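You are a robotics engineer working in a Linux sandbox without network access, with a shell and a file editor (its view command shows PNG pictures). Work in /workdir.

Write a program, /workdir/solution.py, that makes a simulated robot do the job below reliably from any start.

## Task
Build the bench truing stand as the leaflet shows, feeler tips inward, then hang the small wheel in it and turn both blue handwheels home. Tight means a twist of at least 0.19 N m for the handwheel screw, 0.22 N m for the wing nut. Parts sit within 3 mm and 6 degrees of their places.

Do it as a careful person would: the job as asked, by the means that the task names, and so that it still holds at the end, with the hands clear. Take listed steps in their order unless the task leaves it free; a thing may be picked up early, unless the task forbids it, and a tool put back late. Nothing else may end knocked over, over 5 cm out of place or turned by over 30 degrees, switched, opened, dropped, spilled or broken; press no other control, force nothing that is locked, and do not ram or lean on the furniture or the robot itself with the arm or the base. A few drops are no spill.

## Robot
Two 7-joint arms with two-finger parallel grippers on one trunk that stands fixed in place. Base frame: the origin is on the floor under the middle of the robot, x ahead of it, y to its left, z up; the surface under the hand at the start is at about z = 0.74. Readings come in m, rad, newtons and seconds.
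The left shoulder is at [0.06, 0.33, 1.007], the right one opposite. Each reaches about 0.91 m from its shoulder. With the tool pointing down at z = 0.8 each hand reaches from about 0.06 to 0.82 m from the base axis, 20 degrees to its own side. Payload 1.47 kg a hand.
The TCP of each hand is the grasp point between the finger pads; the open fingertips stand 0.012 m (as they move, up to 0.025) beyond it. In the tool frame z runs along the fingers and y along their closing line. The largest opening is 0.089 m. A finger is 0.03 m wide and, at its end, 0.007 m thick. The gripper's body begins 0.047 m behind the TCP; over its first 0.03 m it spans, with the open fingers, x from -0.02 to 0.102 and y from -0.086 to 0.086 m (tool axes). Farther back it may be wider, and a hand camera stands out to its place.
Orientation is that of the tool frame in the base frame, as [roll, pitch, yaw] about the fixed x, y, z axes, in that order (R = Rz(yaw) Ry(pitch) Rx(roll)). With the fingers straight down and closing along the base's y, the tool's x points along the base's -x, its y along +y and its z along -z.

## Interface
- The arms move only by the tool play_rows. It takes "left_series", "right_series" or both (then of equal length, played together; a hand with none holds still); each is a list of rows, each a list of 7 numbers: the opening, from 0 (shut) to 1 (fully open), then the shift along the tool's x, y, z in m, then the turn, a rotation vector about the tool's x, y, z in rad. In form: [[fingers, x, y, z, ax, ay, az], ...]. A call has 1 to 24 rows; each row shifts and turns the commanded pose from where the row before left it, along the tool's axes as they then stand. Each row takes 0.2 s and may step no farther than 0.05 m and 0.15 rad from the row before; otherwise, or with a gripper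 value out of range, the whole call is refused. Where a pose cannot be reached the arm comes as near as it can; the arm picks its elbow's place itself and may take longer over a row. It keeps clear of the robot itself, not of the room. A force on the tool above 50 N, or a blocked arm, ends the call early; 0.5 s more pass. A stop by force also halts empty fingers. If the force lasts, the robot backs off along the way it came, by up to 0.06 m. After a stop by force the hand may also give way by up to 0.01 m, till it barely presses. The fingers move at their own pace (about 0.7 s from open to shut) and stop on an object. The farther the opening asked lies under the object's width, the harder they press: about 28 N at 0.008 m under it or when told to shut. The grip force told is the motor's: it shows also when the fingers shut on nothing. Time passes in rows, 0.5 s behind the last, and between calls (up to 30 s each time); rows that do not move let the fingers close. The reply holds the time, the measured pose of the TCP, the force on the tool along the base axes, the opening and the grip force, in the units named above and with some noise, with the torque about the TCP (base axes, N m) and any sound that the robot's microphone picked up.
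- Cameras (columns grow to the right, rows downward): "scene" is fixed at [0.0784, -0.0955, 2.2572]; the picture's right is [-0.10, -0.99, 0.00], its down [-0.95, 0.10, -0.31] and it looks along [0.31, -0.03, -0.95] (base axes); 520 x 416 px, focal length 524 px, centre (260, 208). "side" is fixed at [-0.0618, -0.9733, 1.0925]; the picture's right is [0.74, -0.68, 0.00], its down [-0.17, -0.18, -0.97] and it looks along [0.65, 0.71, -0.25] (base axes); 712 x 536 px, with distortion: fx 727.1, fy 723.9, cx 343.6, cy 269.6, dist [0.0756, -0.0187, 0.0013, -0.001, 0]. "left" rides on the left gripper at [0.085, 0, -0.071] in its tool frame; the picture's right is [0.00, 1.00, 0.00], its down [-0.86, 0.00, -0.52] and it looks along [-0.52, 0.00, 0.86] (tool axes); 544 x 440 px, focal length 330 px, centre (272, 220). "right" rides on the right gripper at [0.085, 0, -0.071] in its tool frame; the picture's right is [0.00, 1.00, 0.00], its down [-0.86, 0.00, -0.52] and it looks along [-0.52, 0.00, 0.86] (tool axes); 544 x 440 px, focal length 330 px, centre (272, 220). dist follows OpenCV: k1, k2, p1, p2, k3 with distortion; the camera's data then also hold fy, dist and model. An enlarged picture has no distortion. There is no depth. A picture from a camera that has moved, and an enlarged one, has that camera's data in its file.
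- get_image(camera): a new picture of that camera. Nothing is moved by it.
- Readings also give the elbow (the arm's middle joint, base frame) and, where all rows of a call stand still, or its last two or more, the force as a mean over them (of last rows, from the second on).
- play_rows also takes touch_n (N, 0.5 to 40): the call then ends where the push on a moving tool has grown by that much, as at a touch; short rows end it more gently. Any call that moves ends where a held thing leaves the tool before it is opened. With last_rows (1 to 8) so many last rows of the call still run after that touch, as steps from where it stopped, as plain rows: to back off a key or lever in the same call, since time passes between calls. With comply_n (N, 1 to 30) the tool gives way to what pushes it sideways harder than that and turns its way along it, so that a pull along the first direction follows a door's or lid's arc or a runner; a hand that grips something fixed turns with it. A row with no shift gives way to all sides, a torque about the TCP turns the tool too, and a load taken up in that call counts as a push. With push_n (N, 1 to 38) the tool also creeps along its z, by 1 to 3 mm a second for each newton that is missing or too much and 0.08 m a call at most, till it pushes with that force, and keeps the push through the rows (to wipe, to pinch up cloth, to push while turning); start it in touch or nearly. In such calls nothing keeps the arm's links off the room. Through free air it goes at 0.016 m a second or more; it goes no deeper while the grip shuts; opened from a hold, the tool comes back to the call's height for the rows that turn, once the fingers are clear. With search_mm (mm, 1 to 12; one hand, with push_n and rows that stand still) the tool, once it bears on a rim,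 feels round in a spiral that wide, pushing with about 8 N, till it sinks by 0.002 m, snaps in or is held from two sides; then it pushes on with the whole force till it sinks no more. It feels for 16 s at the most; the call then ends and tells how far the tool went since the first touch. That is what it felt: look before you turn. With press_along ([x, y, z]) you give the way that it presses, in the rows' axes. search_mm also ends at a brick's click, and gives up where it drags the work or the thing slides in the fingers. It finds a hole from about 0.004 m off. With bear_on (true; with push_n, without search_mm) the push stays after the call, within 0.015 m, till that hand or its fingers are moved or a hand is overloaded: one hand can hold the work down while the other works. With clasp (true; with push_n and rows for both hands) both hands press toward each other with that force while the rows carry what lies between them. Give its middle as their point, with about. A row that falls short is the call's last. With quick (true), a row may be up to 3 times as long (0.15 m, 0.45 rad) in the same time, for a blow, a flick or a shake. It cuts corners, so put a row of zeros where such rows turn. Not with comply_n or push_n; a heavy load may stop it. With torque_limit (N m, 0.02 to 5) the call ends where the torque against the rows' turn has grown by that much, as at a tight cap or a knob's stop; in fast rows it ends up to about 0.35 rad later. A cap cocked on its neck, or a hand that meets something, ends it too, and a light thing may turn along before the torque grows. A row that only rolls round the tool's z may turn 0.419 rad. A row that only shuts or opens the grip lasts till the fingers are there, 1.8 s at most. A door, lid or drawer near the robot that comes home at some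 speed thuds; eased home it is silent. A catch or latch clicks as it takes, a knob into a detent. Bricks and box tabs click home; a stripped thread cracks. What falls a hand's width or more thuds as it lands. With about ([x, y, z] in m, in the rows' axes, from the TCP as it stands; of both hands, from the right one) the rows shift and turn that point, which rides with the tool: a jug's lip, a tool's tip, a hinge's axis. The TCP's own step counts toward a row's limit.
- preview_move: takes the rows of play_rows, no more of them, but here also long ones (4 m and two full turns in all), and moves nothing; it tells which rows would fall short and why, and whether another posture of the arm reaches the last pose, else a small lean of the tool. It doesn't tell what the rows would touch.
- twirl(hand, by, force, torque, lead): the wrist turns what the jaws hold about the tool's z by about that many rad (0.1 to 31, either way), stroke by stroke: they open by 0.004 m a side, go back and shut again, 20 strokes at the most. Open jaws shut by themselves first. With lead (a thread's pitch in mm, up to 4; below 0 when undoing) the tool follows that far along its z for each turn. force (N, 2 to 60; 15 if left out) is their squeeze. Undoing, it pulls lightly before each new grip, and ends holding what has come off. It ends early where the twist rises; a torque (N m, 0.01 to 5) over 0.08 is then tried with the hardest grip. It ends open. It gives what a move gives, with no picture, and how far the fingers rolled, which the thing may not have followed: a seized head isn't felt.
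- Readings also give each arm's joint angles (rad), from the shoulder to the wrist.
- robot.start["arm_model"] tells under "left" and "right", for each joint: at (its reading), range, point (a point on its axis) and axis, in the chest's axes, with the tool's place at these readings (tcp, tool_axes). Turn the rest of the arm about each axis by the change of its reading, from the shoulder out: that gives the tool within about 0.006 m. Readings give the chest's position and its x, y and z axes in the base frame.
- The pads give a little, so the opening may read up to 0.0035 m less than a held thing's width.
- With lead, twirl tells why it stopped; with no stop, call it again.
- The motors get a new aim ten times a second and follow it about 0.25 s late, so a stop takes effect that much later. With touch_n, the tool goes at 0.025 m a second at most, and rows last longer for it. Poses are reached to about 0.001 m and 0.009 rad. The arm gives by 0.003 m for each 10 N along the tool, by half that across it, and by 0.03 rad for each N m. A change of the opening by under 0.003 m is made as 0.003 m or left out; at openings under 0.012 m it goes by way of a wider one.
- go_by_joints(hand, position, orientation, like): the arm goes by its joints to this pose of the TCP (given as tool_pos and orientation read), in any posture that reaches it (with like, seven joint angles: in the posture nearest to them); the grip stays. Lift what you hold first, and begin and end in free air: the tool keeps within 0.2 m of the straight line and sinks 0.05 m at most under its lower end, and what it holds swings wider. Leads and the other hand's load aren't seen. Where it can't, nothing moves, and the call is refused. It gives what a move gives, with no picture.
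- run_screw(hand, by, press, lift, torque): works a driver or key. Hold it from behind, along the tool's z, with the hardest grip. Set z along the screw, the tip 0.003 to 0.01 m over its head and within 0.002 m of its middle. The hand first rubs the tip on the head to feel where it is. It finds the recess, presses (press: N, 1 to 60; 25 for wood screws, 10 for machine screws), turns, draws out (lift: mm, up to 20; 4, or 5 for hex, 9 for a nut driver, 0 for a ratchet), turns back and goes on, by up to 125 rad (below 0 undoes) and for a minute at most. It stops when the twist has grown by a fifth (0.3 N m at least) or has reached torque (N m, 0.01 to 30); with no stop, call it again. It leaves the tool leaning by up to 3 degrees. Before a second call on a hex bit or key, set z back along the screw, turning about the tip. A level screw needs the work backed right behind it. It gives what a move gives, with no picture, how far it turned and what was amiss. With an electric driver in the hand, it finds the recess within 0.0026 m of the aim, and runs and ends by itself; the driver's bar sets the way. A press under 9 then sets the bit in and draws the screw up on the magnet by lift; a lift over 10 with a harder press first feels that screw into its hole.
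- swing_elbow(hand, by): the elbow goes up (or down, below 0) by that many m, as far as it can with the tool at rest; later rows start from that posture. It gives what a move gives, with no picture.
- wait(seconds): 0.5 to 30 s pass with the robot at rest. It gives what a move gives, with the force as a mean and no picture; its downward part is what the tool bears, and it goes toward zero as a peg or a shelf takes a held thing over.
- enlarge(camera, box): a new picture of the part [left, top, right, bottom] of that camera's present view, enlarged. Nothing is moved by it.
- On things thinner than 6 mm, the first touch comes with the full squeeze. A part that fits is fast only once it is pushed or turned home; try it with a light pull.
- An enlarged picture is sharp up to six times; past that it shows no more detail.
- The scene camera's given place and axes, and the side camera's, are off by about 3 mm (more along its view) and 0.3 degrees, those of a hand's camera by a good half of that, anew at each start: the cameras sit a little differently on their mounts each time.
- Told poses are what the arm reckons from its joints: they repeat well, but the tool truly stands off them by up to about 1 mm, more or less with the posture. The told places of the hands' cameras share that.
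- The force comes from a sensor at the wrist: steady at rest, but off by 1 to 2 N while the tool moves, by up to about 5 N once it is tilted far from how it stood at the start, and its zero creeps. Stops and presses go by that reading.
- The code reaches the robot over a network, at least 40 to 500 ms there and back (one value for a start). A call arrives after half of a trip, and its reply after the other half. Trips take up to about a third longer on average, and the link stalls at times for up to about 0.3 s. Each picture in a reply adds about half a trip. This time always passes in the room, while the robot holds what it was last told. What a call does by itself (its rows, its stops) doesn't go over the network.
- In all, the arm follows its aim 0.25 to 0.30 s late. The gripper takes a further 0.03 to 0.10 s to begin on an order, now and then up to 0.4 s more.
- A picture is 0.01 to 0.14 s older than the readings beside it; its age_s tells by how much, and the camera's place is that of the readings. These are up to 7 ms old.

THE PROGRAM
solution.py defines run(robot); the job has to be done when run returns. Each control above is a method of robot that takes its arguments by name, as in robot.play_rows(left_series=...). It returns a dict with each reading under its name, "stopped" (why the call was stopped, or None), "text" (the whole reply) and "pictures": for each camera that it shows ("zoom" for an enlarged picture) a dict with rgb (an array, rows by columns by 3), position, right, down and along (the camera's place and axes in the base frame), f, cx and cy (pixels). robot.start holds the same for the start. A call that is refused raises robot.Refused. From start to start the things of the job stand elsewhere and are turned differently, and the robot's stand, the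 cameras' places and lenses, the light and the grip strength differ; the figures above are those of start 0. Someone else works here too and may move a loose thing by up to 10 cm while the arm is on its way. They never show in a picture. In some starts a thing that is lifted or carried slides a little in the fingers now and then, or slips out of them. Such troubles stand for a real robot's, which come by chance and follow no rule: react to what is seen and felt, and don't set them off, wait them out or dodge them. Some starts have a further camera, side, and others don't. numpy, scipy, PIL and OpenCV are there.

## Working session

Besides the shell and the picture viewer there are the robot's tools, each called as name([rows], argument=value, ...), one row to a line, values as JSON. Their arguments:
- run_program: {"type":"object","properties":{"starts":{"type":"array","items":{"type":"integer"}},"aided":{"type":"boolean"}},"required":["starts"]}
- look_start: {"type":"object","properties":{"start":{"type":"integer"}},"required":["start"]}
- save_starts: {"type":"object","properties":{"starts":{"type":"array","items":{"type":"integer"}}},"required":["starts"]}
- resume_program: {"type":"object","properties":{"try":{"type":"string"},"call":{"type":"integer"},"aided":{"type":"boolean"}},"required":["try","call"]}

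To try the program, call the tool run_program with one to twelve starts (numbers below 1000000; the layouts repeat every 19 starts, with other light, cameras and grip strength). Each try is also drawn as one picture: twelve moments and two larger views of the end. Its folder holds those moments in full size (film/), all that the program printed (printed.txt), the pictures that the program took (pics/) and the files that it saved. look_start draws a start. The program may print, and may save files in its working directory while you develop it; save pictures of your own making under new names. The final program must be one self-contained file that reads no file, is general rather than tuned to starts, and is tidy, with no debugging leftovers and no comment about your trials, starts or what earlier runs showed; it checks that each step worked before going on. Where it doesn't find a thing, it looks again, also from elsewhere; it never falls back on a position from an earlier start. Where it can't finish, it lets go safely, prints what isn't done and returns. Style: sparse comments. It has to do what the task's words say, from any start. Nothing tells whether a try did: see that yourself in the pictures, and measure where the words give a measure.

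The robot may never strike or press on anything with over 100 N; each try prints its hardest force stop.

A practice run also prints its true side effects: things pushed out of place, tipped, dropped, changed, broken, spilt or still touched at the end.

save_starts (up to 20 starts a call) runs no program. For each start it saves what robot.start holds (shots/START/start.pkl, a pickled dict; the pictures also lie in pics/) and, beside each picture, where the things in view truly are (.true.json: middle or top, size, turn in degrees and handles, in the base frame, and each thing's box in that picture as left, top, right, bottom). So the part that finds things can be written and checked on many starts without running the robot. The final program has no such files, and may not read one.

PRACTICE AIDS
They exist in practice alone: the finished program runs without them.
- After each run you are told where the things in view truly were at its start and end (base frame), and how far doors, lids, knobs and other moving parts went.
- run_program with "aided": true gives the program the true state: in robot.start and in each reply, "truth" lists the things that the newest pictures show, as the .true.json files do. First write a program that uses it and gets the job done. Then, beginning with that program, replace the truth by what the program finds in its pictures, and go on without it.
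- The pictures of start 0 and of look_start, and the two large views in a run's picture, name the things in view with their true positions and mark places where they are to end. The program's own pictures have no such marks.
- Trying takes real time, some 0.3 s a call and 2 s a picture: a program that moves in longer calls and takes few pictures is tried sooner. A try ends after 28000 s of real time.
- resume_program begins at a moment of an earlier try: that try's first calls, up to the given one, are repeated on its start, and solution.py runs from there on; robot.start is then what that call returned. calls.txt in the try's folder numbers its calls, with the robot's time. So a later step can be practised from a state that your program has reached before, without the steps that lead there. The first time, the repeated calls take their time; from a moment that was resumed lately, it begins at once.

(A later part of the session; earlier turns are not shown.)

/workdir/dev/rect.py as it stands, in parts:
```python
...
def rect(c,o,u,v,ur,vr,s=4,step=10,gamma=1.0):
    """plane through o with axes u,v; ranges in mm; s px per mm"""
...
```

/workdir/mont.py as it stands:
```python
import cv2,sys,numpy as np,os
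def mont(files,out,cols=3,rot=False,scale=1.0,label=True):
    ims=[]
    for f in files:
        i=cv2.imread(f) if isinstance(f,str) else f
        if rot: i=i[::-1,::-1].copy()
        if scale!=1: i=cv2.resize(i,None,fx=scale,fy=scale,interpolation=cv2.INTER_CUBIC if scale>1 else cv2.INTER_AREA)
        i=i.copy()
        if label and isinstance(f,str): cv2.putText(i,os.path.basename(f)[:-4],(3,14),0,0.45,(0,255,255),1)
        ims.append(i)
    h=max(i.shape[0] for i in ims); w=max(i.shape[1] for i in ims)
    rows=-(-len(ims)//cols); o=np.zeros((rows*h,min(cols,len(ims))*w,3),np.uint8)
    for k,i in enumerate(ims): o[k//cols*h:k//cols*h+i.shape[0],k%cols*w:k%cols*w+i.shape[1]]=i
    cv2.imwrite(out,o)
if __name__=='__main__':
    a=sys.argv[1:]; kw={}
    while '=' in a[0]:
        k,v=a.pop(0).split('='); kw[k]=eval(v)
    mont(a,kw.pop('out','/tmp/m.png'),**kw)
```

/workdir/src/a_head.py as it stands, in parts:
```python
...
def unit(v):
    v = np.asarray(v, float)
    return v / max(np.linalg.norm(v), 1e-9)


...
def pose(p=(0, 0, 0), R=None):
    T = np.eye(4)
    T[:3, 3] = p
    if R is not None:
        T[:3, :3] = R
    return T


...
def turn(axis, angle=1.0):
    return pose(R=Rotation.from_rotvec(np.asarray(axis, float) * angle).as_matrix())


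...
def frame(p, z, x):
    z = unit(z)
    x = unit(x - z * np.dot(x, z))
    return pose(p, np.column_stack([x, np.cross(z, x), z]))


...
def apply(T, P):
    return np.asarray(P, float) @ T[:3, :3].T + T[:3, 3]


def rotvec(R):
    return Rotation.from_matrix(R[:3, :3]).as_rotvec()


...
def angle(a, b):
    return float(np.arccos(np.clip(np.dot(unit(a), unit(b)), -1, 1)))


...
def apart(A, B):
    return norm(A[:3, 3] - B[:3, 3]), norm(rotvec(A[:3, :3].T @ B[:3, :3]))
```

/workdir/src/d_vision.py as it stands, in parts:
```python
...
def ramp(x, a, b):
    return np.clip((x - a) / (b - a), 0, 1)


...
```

```bash
cd /workdir; cat > src/e_chain.py <<'E'
# ---------------------------------------------------------------- kinematics

class Chain:
    """One arm's kinematics, for many poses at once."""

    def __init__(self, model, chest):
        self.at, self.limits = np.array(model['at']), np.array(model['range'])
        self.axes = np.array(model['axis']) @ chest[:3, :3].T
        self.points = apply(chest, 1000 * np.array(model['point']))
        self.tool = chest @ pose(1000 * np.array(model['tcp']), np.array(model['tool_axes']).T)
        self.shoulder = self.points[1]
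        K = np.cross(np.eye(3), self.axes[:, None])
        self.skew = K, K @ K

    def forward(self, Q):
        T, axes, points = np.tile(np.eye(4), (len(Q), 1, 1)), [], []
        R, p = T[:, :3, :3], T[:, :3, 3]
        for j, a in enumerate((Q - self.at).T[..., None, None]):
            axes.append(R @ self.axes[j])
            points.append(R @ self.points[j] + p)
            R = R @ (np.eye(3) + np.sin(a) * self.skew[0][j] + (1 - np.cos(a)) * self.skew[1][j])
            p = points[-1] - R @ self.points[j]
        T[:, :3, :3], T[:, :3, 3] = R, p
        return T @ self.tool, np.stack(axes, 1), np.stack(points, 1)

    def solve(self, tools):
        """Joints with the elbow up, whether the first six reach with some room to spare, and the joints' places."""
        p, z = tools[:, :3, 3], tools[:, :3, 2]
        Q = np.tile([0, 0.2, 0, 1.6, 0, 1.4, 0], (len(p), 1))
        out = p - 200 * z - self.shoulder
        Q[:, 0] = np.arctan2(out[:, 1], out[:, 0]) * self.axes[0, 2]
        free, todo = [0, 1, 3, 4, 5], np.arange(len(p))
        for _ in range(22):
            T, axes, points = self.forward(Q[todo])
            error = np.c_[(p[todo] - T[:, :3, 3]) / 300, z[todo] - T[:, :3, 2]]
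            J = np.concatenate([np.cross(axes, T[:, None, :3, 3] - points) / 300,
                                np.cross(axes, T[:, None, :3, 2])], 2)[:, free]
            step = np.linalg.solve(J @ J.transpose(0, 2, 1) + 0.002 * np.eye(5), J @ error[..., None])[..., 0]
            Q[np.ix_(todo, free)] += step / np.maximum(1, np.abs(step).max(1, keepdims=True) / 0.4)
            Q[:, 3] = np.maximum(Q[:, 3], 0.5)
            todo = todo[np.abs(error).max(1) > 0.001]
            if not len(todo):
                break
        T, axes, points = self.forward(Q)
        x0, x1 = T[:, :3, 0], tools[:, :3, 0]
        Q[:, 6] = np.arctan2(np.sum(np.cross(x0, x1) * axes[:, 6], 1), np.sum(x0 * x1, 1))
        within = (Q > self.limits[:, 0] + 0.15) & (Q < self.limits[:, 1] - 0.15)
        good = within[:, :6].all(1) & (Q[:, 3] > 0.62) & (Q[:, 3] < 2.75) & (Q[:, 5] > 0.3)
        good[todo] = False
        return Q, good, points

    def swivel(self, q):
        """How far the elbow leans out of the upright plane through shoulder and wrist."""
        points = self.forward(q[None])[2][0] - self.shoulder
        return angle(np.cross(points[5], Z), np.cross(points[5], points[3]))


def glide(A, B, shares, laps=0):
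    """Poses on the straight way from A to B; the roll about the tool's z takes so many extra laps."""
    tip = np.cross(A[:3, 2], B[:3, 2])
    tip = unit(tip) * angle(A[:3, 2], B[:3, 2])
    roll = rotvec((turn(tip) @ A)[:3, :3].T @ B[:3, :3])[2] + 2 * PI * laps
    s = np.asarray(shares, float)[:, None]
    T = np.tile(np.eye(4), (len(s), 1, 1))
    T[:, :3, :3] = (Rotation.from_rotvec(s * tip) * Rotation.from_matrix(A[:3, :3])
                    * Rotation.from_rotvec(s * roll * Z)).as_matrix()
    T[:, :3, 3] = A[:3, 3] + s * (B[:3, 3] - A[:3, 3])
    return T
E
cat > build.py <<'E'
import sys,glob
parts=[open(f).read().strip('\n') for f in sorted(glob.glob('/workdir/src/[a-z]_*.py'))]
for extra in sys.argv[1:]: parts.append(open(extra).read().strip('\n'))
open('/workdir/solution.py','w').write('\n\n\n'.join(parts)+'\n')
E
cat > dev/t_chain.py <<'E'
import pickle,time,glob
for f in ('a_head','e_chain'): exec(open(f'/workdir/src/{f}.py').read())
np.set_printoptions(precision=2,suppress=True,linewidth=170)
d=pickle.load(open('/workdir/shots/0/start.pkl','rb'))
chest=pose(1000*np.array(d['chest position']),np.array(d['chest axes']).T)
C={h:Chain(d['arm_model'][h],chest) for h in('left','right')}
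L=pickle.load(open('/workdir/runs/005_start0/log.pkl','rb'))
for h,rd,c in L[::5]:
    T=pose(1000*np.array(rd[h+'_tool_pos']),Rotation.from_euler('xyz',rd[h+'_orientation']).as_matrix())
    q=np.array(rd[h+'_joint angles'])
    F=C[h].forward(q[None])[0][0]
    Q,g,_=C[h].solve(T[None])
    print(h,np.array(apart(F,T)),q,Q[0],g,np.array(apart(C[h].forward(Q)[0][0],T)),round(C[h].swivel(q),2),round(C[h].swivel(Q[0]),2))
rng=np.random.default_rng(0)
Ts=np.array([frame((rng.uniform(250,800),rng.uniform(-600,200),rng.uniform(760,1100)),unit([*rng.normal(0,.6,2),-1]),rng.normal(size=3)) for i in range(1000)])
t=time.time(); Q,g,_=C['right'].solve(Ts); print(time.time()-t,g.mean())
for z in (760,800,900,1000,1100):
  o=[]
  for tilt in (-30,0,15,30,45,60):
    r=np.arange(50,950,5.); Ts=np.array([frame((60+x,-330,z),[np.sin(rad(tilt)),0,-np.cos(rad(tilt))],X) for x in r]); g=C['right'].solve(Ts)[1]
    o.append((tilt,int(r[g].min()),int(r[g].max())) if g.any() else None)
  print(z,o)
E
python3 dev/t_chain.py
```

```text
left [0.48 0.  ] [ 0.61  0.88  0.22  0.46  0.08  2.02 -2.36] [ 0.66  0.86  0.    0.5   0.24  2.01 -2.41] [False] [4.37 0.01] 0.19 0.0
left [0.44 0.  ] [-0.28  1.54  2.21  1.5  -1.48  2.07 -3.06] [0.51 0.25 0.   1.61 0.17 1.26 2.4 ] [ True] [0.08 0.  ] 2.04 0.0
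left [0.36 0.  ] [-0.62  1.67  2.42  1.73 -1.66  2.3  -2.95] [0.17 0.02 0.   1.84 0.04 1.14 2.5 ] [ True] [0.09 0.  ] 2.25 0.0
left [0.98 0.  ] [-0.33  1.06  2.05  0.5  -1.57  2.3  -2.81] [-0.03  0.66  0.    0.62  0.09  1.95  3.13] [ True] [0.09 0.  ] 1.92 0.0
left [0.34 0.  ] [-1.26  1.57  2.61  2.04 -0.93  2.45 -2.06] [-0.24 -0.6   0.    2.2   0.    1.54  2.9 ] [ True] [0.09 0.  ] 2.24 0.0
right [1.06 0.  ] [-1.11  0.35  0.81  1.73 -0.38  1.6   2.93] [-0.42  0.26  0.    1.75 -0.18  1.54  2.76] [ True] [0.14 0.  ] 0.27 0.0
right [0.33 0.  ] [-0.39  0.69  0.33  1.12 -0.25  1.81  3.06] [-0.19  0.67  0.    1.12 -0.08  1.79  2.96] [ True] [0.14 0.  ] 0.22 0.0
right [0.38 0.  ] [-0.15  0.96  0.19  0.39 -0.19  2.18  3.05] [-0.11  0.91  0.    0.5  -0.04  2.14  3.01] [False] [8.59 0.03] 2.96 0.0
right [0.57 0.  ] [ 1.16  0.18 -1.09  1.69  0.15  1.37  1.62] [ 0.17  0.09  0.    1.69 -0.01  1.36  1.75] [ True] [0.11 0.  ] 0.2 0.0
right [0.67 0.  ] [ 2.44 -0.92 -1.99  0.73 -0.69  1.78  0.79] [-0.3   0.72  0.    0.76  0.15  1.68  0.49] [ True] [0.03 0.  ] 0.96 0.0
0.1349773406982422 0.656
760 [(-30, 200, 585), (0, 335, 720), (15, 590, 780), (30, 775, 830), None, None]
800 [(-30, 195, 585), (0, 330, 715), (15, 530, 780), (30, 755, 830), (45, 865, 865), None]
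900 [(-30, 155, 570), (0, 290, 705), (15, 370, 770), (30, 665, 830), (45, 850, 870), None]
1000 [(-30, 50, 535), (0, 165, 670), (15, 280, 745), (30, 385, 810), (45, 785, 860), None]
1100 [(-30, 50, 485), (0, 50, 620), (15, 55, 700), (30, 100, 775), (45, 370, 835), (60, 860, 875)]
```

```bash
cd /workdir; python3 - <<'E'
s=open('src/e_chain.py').read()
a=s.index("    def solve("); b=s.index("    def swivel")
s=s[:a]+'''    def solve(self, tools):
        """Joints with the elbow up, the strain of that posture (infinite out of reach), and the joints' places."""
        p, z = tools[:, :3, 3], tools[:, :3, 2]
        out = p - 247 * z - self.shoulder
        spread = np.hypot(out[:, 0], out[:, 1])
        far = np.clip(np.hypot(spread - 70, out[:, 2]), 150, 640)
        Q, todo = np.zeros((len(p), 7)), np.arange(len(p))
        Q[:, 0] = np.arctan2(out[:, 1], out[:, 0]) * self.axes[0, 2]
        Q[:, 1] = np.arctan2(spread - 70, out[:, 2]) - np.arccos((far ** 2 - 34400) / (596 * far)) - 0.18
        Q[:, 3] = 3.54 - np.arccos((212000 - far ** 2) / 209200)
        Q[:, 5] = PI - Q[:, 1] - Q[:, 3]
        stiffness = np.diag([1, 1, 8, 1, 1, 1]) * 0.002
        for _ in range(20):
            T, axes, points = self.forward(Q[todo])
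            error = np.c_[(p[todo] - T[:, :3, 3]) / 300, z[todo] - T[:, :3, 2]]
            J = np.concatenate([np.cross(axes, T[:, None, :3, 3] - points) / 300,
                                np.cross(axes, T[:, None, :3, 2])], 2)[:, :6]
            step = np.linalg.solve(J @ J.transpose(0, 2, 1) + stiffness, J @ error[..., None])[..., 0]
            Q[todo, :6] += step / np.maximum(1, np.abs(step).max(1, keepdims=True) / 0.4)
            Q[:, 3] = np.maximum(Q[:, 3], 0.5)
            todo = todo[np.abs(error).max(1) > 0.001]
            if not len(todo):
                break
        T, axes, points = self.forward(Q)
        x0, x1 = T[:, :3, 0], tools[:, :3, 0]
        Q[:, 6] = np.arctan2(np.sum(np.cross(x0, x1) * axes[:, 6], 1), np.sum(x0 * x1, 1))
        spare = np.minimum(Q - self.limits[:, 0], self.limits[:, 1] - Q)
        spare[:, 3] = np.minimum(spare[:, 3], Q[:, 3] - 0.5)
        spare = spare[:, :6].min(1)
        strain = ramp(spare, 0.5, 0.1) + 0.5 * ramp(np.abs(Q[:, 5]), 0.5, 0.1) + ramp(np.abs(Q[:, 4]), 1.9, 2.6)
        strain[spare < 0.1] = strain[todo] = np.inf
        return Q, strain, points

'''+s[b:]
open('src/e_chain.py','w').write(s)
s=open('dev/t_chain.py').read().replace("('a_head','e_chain')","('a_head','d_vision','e_chain')").replace("g.mean()","np.isfinite(g).mean(),np.percentile(np.abs(Q[np.isfinite(g)]),[50,95,100],axis=0)").replace("solve(Ts)[1]\n","solve(Ts)[1]<9\n").replace("int(r[g].max()))","int(r[g].max()),int(g.sum()*5))")
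open('dev/t_chain.py','w').write(s)
E
python3 dev/t_chain.py
```

```text
left [0.48 0.  ] [ 0.61  0.88  0.22  0.46  0.08  2.02 -2.36] [ 0.66  0.86  0.02  0.5   0.23  2.01 -2.41] [inf] [3.43 0.01] 0.19 0.02
left [0.44 0.  ] [-0.28  1.54  2.21  1.5  -1.48  2.07 -3.06] [0.51 0.25 0.01 1.61 0.17 1.25 2.4 ] [0.] [0.08 0.  ] 2.04 0.0
left [0.36 0.  ] [-0.62  1.67  2.42  1.73 -1.66  2.3  -2.95] [0.17 0.02 0.   1.84 0.04 1.14 2.5 ] [0.] [0.09 0.  ] 2.25 0.0
left [0.98 0.  ] [-0.33  1.06  2.05  0.5  -1.57  2.3  -2.81] [-0.04  0.66  0.01  0.62  0.09  1.95  3.14] [0.95] [0.1 0. ] 1.92 0.01
left [0.34 0.  ] [-1.26  1.57  2.61  2.04 -0.93  2.45 -2.06] [-0.24 -0.6  -0.    2.2   0.    1.54  2.9 ] [0.] [0.09 0.  ] 2.24 0.0
right [1.06 0.  ] [-1.11  0.35  0.81  1.73 -0.38  1.6   2.93] [-0.41  0.26 -0.01  1.75 -0.18  1.54  2.76] [0.] [0.14 0.  ] 0.27 0.0
right [0.33 0.  ] [-0.39  0.69  0.33  1.12 -0.25  1.81  3.06] [-0.18  0.67 -0.01  1.12 -0.08  1.79  2.95] [0.] [0.14 0.  ] 0.22 0.0
right [0.38 0.  ] [-0.15  0.96  0.19  0.39 -0.19  2.18  3.05] [-0.11  0.91 -0.    0.5  -0.04  2.14  3.01] [inf] [8.58 0.03] 2.96 0.01
right [0.57 0.  ] [ 1.16  0.18 -1.09  1.69  0.15  1.37  1.62] [ 0.17  0.09 -0.    1.69 -0.01  1.36  1.75] [0.] [0.11 0.  ] 0.2 0.0
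right [0.67 0.  ] [ 2.44 -0.92 -1.99  0.73 -0.69  1.78  0.79] [-0.3   0.72  0.01  0.76  0.14  1.68  0.5 ] [0.61] [0.04 0.  ] 0.96 0.01
0.04598093032836914 0.759 [[0.4  0.4  0.02 1.99 0.48 1.09 1.62]
 [1.11 0.96 0.15 2.81 1.46 1.91 3.01]
 [1.87 1.63 0.86 3.06 2.58 2.48 3.14]]
760 [(-30, 110, 585, 480), (0, 240, 720, 485), (15, 300, 780, 485), (30, 340, 830, 495), (45, 335, 860, 530), (60, 415, 865, 455)]
800 [(-30, 100, 585, 490), (0, 235, 720, 490), (15, 305, 780, 480), (30, 350, 830, 485), (45, 370, 865, 500), (60, 385, 875, 495)]
900 [(-30, 50, 570, 525), (0, 165, 705, 545), (15, 260, 770, 515), (30, 340, 830, 495), (45, 395, 870, 480), (60, 410, 895, 490)]
1000 [(-30, 50, 535, 490), (0, 50, 675, 630), (15, 80, 745, 670), (30, 170, 810, 645), (45, 350, 860, 515), (60, 410, 895, 490)]
1100 [(-30, 50, 485, 440), (0, 50, 625, 580), (15, 65, 700, 640), (30, 125, 775, 655), (45, 175, 835, 665), (60, 320, 875, 560)]
```

```bash
cd /workdir; cat > dev/x1.py <<'E'
import time,pickle
np.set_printoptions(precision=2,suppress=True,linewidth=170)
CAM=pose((85,0,-70),Rotation.from_matrix(np.column_stack([[0,1,0],[-0.8553,0,-0.518],[-0.518,0,0.8553]])).as_matrix())
def run(robot):
    st={'r':dict(robot.start)}
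    def call(n,**k):
        t=time.time(); t0=st['r']['t']; r=getattr(robot,n)(**k); st['r'].update({a:b for a,b in r.items()}); st['dt']=(round(time.time()-t,1),round(st['r']['t']-t0,1)); return r
    def P(h): return pose(1000*np.array(st['r'][h+'_tool_pos']),Rotation.from_euler('xyz',st['r'][h+'_orientation']).as_matrix())
    def show(tag,h): r=st['r']; print(tag,P(h)[:3,3],np.array(r[h+'_orientation']),'F',r[h+'_wrist_force'],'q',np.array(r[h+'_joint angles']),r['stopped'],st['dt'])
    def go(h,B,g=1,laps=0,**k):
        A=P(h); Ts=glide(A,B,np.linspace(0,1,200),laps); a=sum(apart(u,v)[1] for u,v in zip(Ts,Ts[1:]))
        n=int(max(apart(A,B)[0]/45,a/.14))+1; Ts=glide(A,B,np.linspace(0,1,n+1),laps)
        rows=[[g,*((inv(u)@v)[:3,3]/1000).tolist(),*rotvec(inv(u)@v).tolist()] for u,v in zip(Ts,Ts[1:])]
        for i in range(0,n,24): call('play_rows',**{h+'_series':rows[i:i+24]},**k)
        show('go',h); print('   err',(P(h)[:3,3]-B[:3,3]),round(apart(P(h),B)[1],4))
    def rows(h,rs,tag='',**k): r=call('play_rows',**{h+'_series':rs},**k); show(tag,h); return r
    log=[]
    def shot(): log.append((robot.get_image(camera='left')['pictures']['left'],P('right'),st['r']['right_finger_gap'],P('left')))
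    C=frame((400,230,1130),-Y,-X)
    go('left',frame((400,230,1130),-Y,X)@inv(CAM) if 0 else frame((400,230,1130),-Y,-X)@inv(CAM))
    call('swing_elbow',hand='left',by=0.3); show('swing','left'); print(st['r']['text'][:300])
    go('right',frame((400,-250,1030),-Z,-Y))
    call('wait',seconds=.5); show('wait','right')
    call('swing_elbow',hand='right',by=0.3); show('swing','right')
    for g in (1,.5,.2,0):
        rows('right',[[g,0,0,0,0,0,0]],'grip'); shot()
    rows('right',[[0,0,0,0,0,0,.3927]]*4,'roll'); shot()
    rows('right',[[0,0,0,0,0,0,-.3927]]*4,'roll')
    rows('right',[[0,0,0,0,0,0,-.3927]]*4,'roll'); shot()
    rows('right',[[0,0,0,0,0,0,-.3927]]*4,'roll')
    rows('right',[[0,0,0,0,0,0,.3927]]*8,'roll')
    pickle.dump(log,open('log.pkl','wb'))
    go('right',frame((440,-310,900),-Z,-Y),0)
    go('right',frame((440,-310,775),-Z,-Y),0)
    call('wait',seconds=.5); show('wait','right')
    r=rows('right',[[0,0,0,.001,0,0,0]]*20,'touch',touch_n=3); print(r['text'][:200])
    call('wait',seconds=.5); show('wait','right')
    rows('right',[[0,0,0,0,0,0,0]]*2,'zero')
    rows('right',[[0,0,0,.002,0,0,0]],'+2')
    rows('right',[[0,0,0,0,0,0,0]]*2,'zero')
    rows('right',[[0,0,0,.002,0,0,0]],'+2')
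    rows('right',[[0,0,0,0,0,0,0]]*2,'zero')
    rows('right',[[0,0,0,-.010,0,0,0]],'-10')
    r=rows('right',[[0,0,0,.004,0,0,0]]*5,'touch fast',touch_n=4); print(r['text'][:200])
    rows('right',[[0,0,0,-.004,0,0,0]],'-4')
    r=rows('right',[[0,0,0,0,0,0,0]]*10,'push',push_n=5); print(r['text'][:200])
    rows('right',[[0,0,0,0,0,0,0]]*2,'zero')
    rows('right',[[0,0,0,-.010,0,0,0]],'-10')
    for k in range(3): rows('right',[[0,.0003,0,0,0,0,0]],'x.3')
    for g in (.3,.28,.26,.1,.08): rows('right',[[g,0,0,-.002,0,0,0]]*2,'g'); print(g,st['r']['right_finger_gap'])
    go('right',frame((440,-310,1030),-Z,-Y),0)
    r=call('go_by_joints',hand='right',position=[.3,-.6,1.05],orientation=[3.1416,0,0]); show('joints','right'); print(r['text'][:200])
E
python3 build.py dev/x1.py
```

```text
(no output)
```

run_program(starts=[0], aided=true)

```text
start 0: the program ran to its end; ended at 58 s after 46 calls; force stops 0; side effects: none; picture: runs/006_start0/film.png
truly, at the start (base frame, m): stand base middle [0.55, -0.122, 0.762], turned -86.0 degrees; stand upright middle [0.65, -0.384, 0.823], turned -11.0 degrees; stand upright middle [0.713, 0.159, 0.823], turned -5.0 degrees; stud washer middle [0.715, -0.467, 0.759], turned -90.0 degrees; stud washer middle [0.66, -0.467, 0.759], turned -90.0 degrees; stud washer middle [0.605, -0.467, 0.759], turned -90.0 degrees; gauge bar middle [0.433, -0.578, 0.751], turned 152.0 degrees; rim feeler middle [0.541, -0.523, 0.785], turned 0.0 degrees; rim feeler middle [0.541, -0.467, 0.785], turned 0.0 degrees; small spoked wheel middle [0.72, 0.303, 0.858], turned 157.0 degrees; wing nut middle [0.556, -0.398, 0.748], turned 99.0 degrees; wing nut middle [0.777, -0.415, 0.748], turned -34.0 degrees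; wing nut middle [0.674, -0.585, 0.748], turned 49.0 degrees; handwheel screw middle [0.448, -0.412, 0.773], turned -169.0 degrees; handwheel screw middle [0.532, 0.197, 0.773], turned -15.0 degrees; screw cradle middle [0.448, -0.418, 0.758], turned -87.0 degrees
truly, at the end (base frame, m): stand base middle [0.55, -0.122, 0.762], turned -86.0 degrees; stand upright middle [0.65, -0.384, 0.823], turned -11.0 degrees; stand upright middle [0.713, 0.159, 0.823], turned -5.0 degrees; stud washer middle [0.715, -0.467, 0.759], turned -90.0 degrees; stud washer middle [0.66, -0.467, 0.759], turned -90.0 degrees; stud washer middle [0.605, -0.467, 0.759], turned -90.0 degrees; gauge bar middle [0.433, -0.578, 0.751], turned 152.0 degrees; rim feeler middle [0.541, -0.523, 0.785], turned 0.0 degrees; rim feeler middle [0.541, -0.467, 0.785], turned 0.0 degrees; small spoked wheel middle [0.72, 0.303, 0.858], turned 157.0 degrees; wing nut middle [0.556, -0.398, 0.748], turned 99.0 degrees; wing nut middle [0.777, -0.415, 0.748], turned -34.0 degrees; wing nut middle [0.674, -0.585, 0.748], turned 49.0 degrees; handwheel screw middle [0.448, -0.412, 0.773], turned -169.0 degrees; handwheel screw middle [0.532, 0.197, 0.773], turned -15.0 degrees; screw cradle middle [0.536, 0.202, 0.758], turned 68.0 degrees
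ool got (1.6, 1.3)
t: 39.5
left_tool_pos: [0.4002, 0.1259, 1.094]
left_orientation: [0.0, -1.026, 1.571]
left_wrist_force: [-7.0, -0.2, 1.2]
left_moment: [0.14, 0.51, 0.88]
left_finger_gap: 0.0888
left_grip_force: 0.0
l
-4 [ 441.2 -309.8  780.7] [-3.14 -0.   -1.57] F [-0.5, -0.1, -0.4] q [-0.3   0.09  0.35  2.57 -0.07  0.48  1.68] None (1.3, 0.9)
push [ 441.5 -309.6  776.7] [-3.14 -0.   -1.57] F [-2.6, 0.0, 5.2] q [-0.3   0.1   0.35  2.57 -0.08  0.46  1.69] None (3.3, 2.7)
t: 43.1
left_tool_pos: [0.4001, 0.1259, 1.0941]
left_orientation: [0.0, -1.026, 1.571]
left_wrist_force: [-7.1, -0.3, 1.2]
left_mean force: [-7.1, -0.29, 1.26]
left_moment: [0.13, 0.52, 0.89]
left_fin
zero [ 441.5 -309.6  776.7] [-3.14 -0.   -1.57] F [-2.7, -0.1, 5.2] q [-0.3   0.1   0.35  2.57 -0.08  0.46  1.69] None (1.5, 1.1)
-10 [ 441.2 -309.7  784.9] [-3.14 -0.   -1.57] F [-0.2, 0.4, 0.3] q [-0.3   0.08  0.35  2.57 -0.06  0.49  1.67] None (1.1, 0.9)
x.3 [ 441.1 -309.7  784.8] [-3.14 -0.   -1.57] F [-0.1, 0.3, 0.2] q [-0.3   0.08  0.35  2.57 -0.06  0.49  1.67] None (1.1, 0.9)
x.3 [ 440.9 -310.9  784.6] [-3.14 -0.   -1.57] F [0.0, 0.3, -0.1] q [-0.3   0.08  0.35  2.57 -0.06  0.49  1.67] None (1.0, 1.0)
x.3 [ 440.9 -310.8  784.7] [-3.14 -0.   -1.57] F [0.0, 0.2, 0.1] q [-0.3   0.08  0.35  2.57 -0.06  0.49  1.67] None (1.0, 0.9)
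g [ 440.8 -310.7  789. ] [-3.14 -0.   -1.57] F [-0.1, -0.2, -0.1] q [-0.3   0.06  0.35  2.57 -0.05  0.51  1.66] None (1.2, 1.1)
0.3 0.0267
g [ 440.9 -310.9  792.5] [-3.14 -0.   -1.57] F [-0.5, -0.5, 0.1] q [-0.3   0.05  0.35  2.57 -0.04  0.52  1.65] None (1.0, 1.1)
0.28 0.024
g [ 440.9 -310.9  797. ] [-3.14 -0.   -1.57] F [-0.3, 0.5, 0.1] q [-0.3   0.04  0.35  2.57 -0.03  0.53  1.64] None (1.2, 1.1)
0.26 0.024
g [ 440.9 -311.   801.3] [-3.14 -0.   -1.57] F [0.0, 0.1, -0.1] q [-0.3   0.02  0.35  2.57 -0.02  0.55  1.64] None (1.1, 1.2)
0.1 0.0081
g [ 440.9 -311.   805.6] [-3.14 -0.   -1.57] F [-0.4, 0.4, -0.3] q [-0.3   0.01  0.35  2.57 -0.01  0.56  1.63] None (1.1, 1.1)
0.08 0.0081
go [ 440.3 -310.5 1029.3] [-3.14  0.   -1.56] F [0.2, -0.1, 0.0] q [-0.28 -0.35  0.29  2.2   0.1   1.28  1.52] None (1.9, 1.7)
   err [ 0.3 -0.5 -0.7] 0.0088
joints [ 299.7 -600.4 1049.4] [-3.14 -0.    0.  ] F [-0.7, 0.2, 0.1] q [ 0.57 -0.93 -0.93  2.14 -0.69  1.66 -0.17] None (3.8, 2.8)
t: 58.0
left_tool_pos: [0.4002, 0.1258, 1.0941]
left_orientation: [0.0, -1.026, 1.571]
left_wrist_force: [-7.0, -0.2, 0.7]
left_moment: [0.07, 0.5, 0.86]
left_finger_gap: 0.0888
left_grip_force: 0.1
l
```

```bash
cd /workdir; grep -v '^left_\|^t:\|^l$' runs/006_start0/printed.txt | cut -c1-200 | head -48; cat > /tmp/a.py <<'E'
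import sys; sys.path.insert(0,'/workdir/dev')
from rect import *
L=pickle.load(open('/workdir/runs/006_start0/log.pkl','rb'))
ims=[]
for k in (0,1,3,4):
    c,T,g,_=L[k]
    u=T[:3,1] if k<4 else T[:3,0]
    ims.append(rect(c,T[:3,3]/1000,u,-T[:3,2],(-120,120),(-30,300),s=1.6,step=20))
mont(ims,'/tmp/m.png',cols=4)
E
python3 /tmp/a.py
```

```text
go [ 400.4  126.7 1094.2] [ 0.   -1.03  1.57] F [-6.5, -0.5, 0.7] q [ 0.33  0.11 -0.47  2.58  1.75  2.15 -2.59] None (4.2, 4.6)
   err [0.4  0.61 0.64] 0.0014
swing [ 400.3  126.2 1094. ] [ 0.   -1.03  1.57] F [-6.4, -0.4, 0.8] q [ 0.33  0.11 -0.47  2.58  1.75  2.16 -2.59] None (1.0, 1.0)
go [ 400.2 -249.6 1029.6] [-3.14 -0.   -1.57] F [-0.3, -0.6, 0.0] q [-0.59 -0.58  0.65  2.27  0.34  1.36  1.48] None (3.2, 3.1)
   err [ 0.2  0.4 -0.4] 0.0057
wait [ 399.7 -249.7 1030.1] [-3.14 -0.   -1.57] F [-0.5, 0.0, 0.1] q [-0.59 -0.58  0.65  2.27  0.34  1.36  1.48] None (1.1, 1.2)
swing [ 399.7 -249.4 1029.8] [-3.14  0.   -1.57] F [-0.3, 0.2, -0.2] q [-0.22 -0.48  0.37  2.28  0.17  1.31  1.64] None (1.2, 1.3)
grip [ 399.7 -249.5 1030.1] [-3.14  0.   -1.57] F [-0.5, -0.1, 0.0] q [-0.22 -0.48  0.37  2.28  0.17  1.31  1.64] None (1.0, 0.9)
grip [ 399.7 -249.5 1030.1] [-3.14  0.   -1.57] F [-0.4, 0.0, -0.1] q [-0.22 -0.48  0.37  2.28  0.17  1.31  1.64] None (1.3, 1.6)
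grip [ 399.7 -249.5 1030.1] [-3.14  0.   -1.57] F [-0.3, 0.0, -0.3] q [-0.22 -0.48  0.37  2.28  0.17  1.31  1.64] None (1.1, 1.3)
grip [ 399.7 -249.5 1030.1] [-3.14  0.   -1.57] F [-0.3, 0.0, -0.1] q [-0.22 -0.48  0.37  2.28  0.17  1.31  1.64] None (1.2, 1.4)
roll [ 399.8 -249.3 1029.8] [-3.14  0.    3.13] F [-0.6, 0.2, 0.2] q [-0.59 -0.58  0.65  2.27  0.34  1.36  3.05] None (1.7, 1.7)
roll [ 399.9 -249.4 1029.8] [-3.14  0.   -1.57] F [-0.7, 0.1, 0.0] q [-0.24 -0.48  0.38  2.28  0.18  1.31  1.62] None (1.8, 1.8)
roll [ 400.3 -249.6 1029.9] [ 3.14 -0.    0.  ] F [0.0, 0.2, -0.3] q [ 0.07 -0.45  0.14  2.29  0.06  1.3   0.17] None (2.0, 1.6)
roll [ 400.1 -249.1 1029.3] [-3.14  0.01  1.58] F [0.1, -0.4, -0.2] q [ 0.35 -0.44 -0.09  2.29 -0.05  1.3  -1.3 ] None (1.9, 1.7)
roll [ 400.2 -249.6 1029.9] [ 3.14  0.   -1.57] F [-0.5, -0.1, 0.6] q [-0.23 -0.48  0.37  2.28  0.17  1.31  1.64] None (2.6, 2.5)
go [ 439.7 -310.3  900.1] [ 3.14  0.   -1.57] F [-0.5, -0.1, 0.1] q [-0.3  -0.22  0.35  2.46  0.1   0.89  1.55] None (1.7, 1.6)
   err [-0.3 -0.3  0.1] 0.0038
go [ 439.9 -309.9  774.6] [-3.14 -0.   -1.57] F [-2.3, -0.9, -0.2] q [-0.31  0.11  0.35  2.58 -0.09  0.46  1.69] None (1.7, 1.3)
   err [-0.1  0.1 -0.4] 0.0034
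wait [ 439.9 -309.8  774.6] [-3.14 -0.   -1.57] F [-3.1, -1.1, -0.3] q [-0.31  0.11  0.35  2.58 -0.09  0.46  1.69] None (1.5, 1.2)
touch [ 439.9 -309.8  774.7] [-3.14 -0.   -1.57] F [-4.2, -0.4, 1.6] q [-0.31  0.11  0.35  2.58 -0.09  0.46  1.69] stopped in row 3 (right hand): the force on the tool changed by as much as was asked;
wait [ 439.9 -309.9  774.7] [-3.14 -0.   -1.57] F [-4.1, -0.5, 1.1] q [-0.31  0.11  0.35  2.58 -0.09  0.46  1.69] None (1.5, 1.1)
zero [ 439.9 -309.9  774.7] [-3.14 -0.   -1.57] F [-4.2, -0.6, 1.2] q [-0.31  0.11  0.35  2.58 -0.09  0.46  1.69] None (1.5, 1.1)
+2 [ 439.9 -309.8  774.2] [-3.14 -0.   -1.57] F [-6.1, -0.4, 5.2] q [-0.31  0.11  0.35  2.58 -0.09  0.46  1.69] None (1.3, 0.9)
zero [ 439.9 -309.8  774.2] [-3.14 -0.   -1.57] F [-5.9, -0.7, 5.1] q [-0.31  0.11  0.35  2.58 -0.09  0.46  1.69] None (1.4, 1.1)
+2 [ 439.8 -309.5  772.1] [-3.14 -0.   -1.57] F [-5.9, -0.4, 5.6] q [-0.3   0.12  0.35  2.58 -0.09  0.45  1.69] None (1.3, 1.0)
zero [ 439.8 -309.5  772. ] [-3.14  0.   -1.57] F [-5.2, -0.1, 4.5] q [-0.3   0.12  0.35  2.58 -0.09  0.45  1.69] None (1.5, 1.1)
-10 [ 441.2 -309.8  781.1] [-3.14 -0.   -1.57] F [-0.1, -0.1, 0.5] q [-0.31  0.09  0.35  2.57 -0.07  0.48  1.68] None (1.2, 0.9)
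touch fast [ 441.2 -309.8  776.7] [-3.14 -0.   -1.57] F [-0.3, 0.3, 0.6] q [-0.3   0.1   0.35  2.57 -0.08  0.47  1.69] stopped in row 3 (right hand): the force on the tool changed by as much as was as
-4 [ 441.2 -309.8  780.7] [-3.14 -0.   -1.57] F [-0.5, -0.1, -0.4] q [-0.3   0.09  0.35  2.57 -0.07  0.48  1.68] None (1.3, 0.9)
push [ 441.5 -309.6  776.7] [-3.14 -0.   -1.57] F [-2.6, 0.0, 5.2] q [-0.3   0.1   0.35  2.57 -0.08  0.46  1.69] None (3.3, 2.7)
zero [ 441.5 -309.6  776.7] [-3.14 -0.   -1.57] F [-2.7, -0.1, 5.2] q [-0.3   0.1   0.35  2.57 -0.08  0.46  1.69] None (1.5, 1.1)
-10 [ 441.2 -309.7  784.9] [-3.14 -0.   -1.57] F [-0.2, 0.4, 0.3] q [-0.3   0.08  0.35  2.57 -0.06  0.49  1.67] None (1.1, 0.9)
x.3 [ 441.1 -309.7  784.8] [-3.14 -0.   -1.57] F [-0.1, 0.3, 0.2] q [-0.3   0.08  0.35  2.57 -0.06  0.49  1.67] None (1.1, 0.9)
x.3 [ 440.9 -310.9  784.6] [-3.14 -0.   -1.57] F [0.0, 0.3, -0.1] q [-0.3   0.08  0.35  2.57 -0.06  0.49  1.67] None (1.0, 1.0)
x.3 [ 440.9 -310.8  784.7] [-3.14 -0.   -1.57] F [0.0, 0.2, 0.1] q [-0.3   0.08  0.35  2.57 -0.06  0.49  1.67] None (1.0, 0.9)
g [ 440.8 -310.7  789. ] [-3.14 -0.   -1.57] F [-0.1, -0.2, -0.1] q [-0.3   0.06  0.35  2.57 -0.05  0.51  1.66] None (1.2, 1.1)
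0.3 0.0267
g [ 440.9 -310.9  792.5] [-3.14 -0.   -1.57] F [-0.5, -0.5, 0.1] q [-0.3   0.05  0.35  2.57 -0.04  0.52  1.65] None (1.0, 1.1)
0.28 0.024
g [ 440.9 -310.9  797. ] [-3.14 -0.   -1.57] F [-0.3, 0.5, 0.1] q [-0.3   0.04  0.35  2.57 -0.03  0.53  1.64] None (1.2, 1.1)
0.26 0.024
g [ 440.9 -311.   801.3] [-3.14 -0.   -1.57] F [0.0, 0.1, -0.1] q [-0.3   0.02  0.35  2.57 -0.02  0.55  1.64] None (1.1, 1.2)
0.1 0.0081
g [ 440.9 -311.   805.6] [-3.14 -0.   -1.57] F [-0.4, 0.4, -0.3] q [-0.3   0.01  0.35  2.57 -0.01  0.56  1.63] None (1.1, 1.1)
0.08 0.0081
go [ 440.3 -310.5 1029.3] [-3.14  0.   -1.56] F [0.2, -0.1, 0.0] q [-0.28 -0.35  0.29  2.2   0.1   1.28  1.52] None (1.9, 1.7)
```

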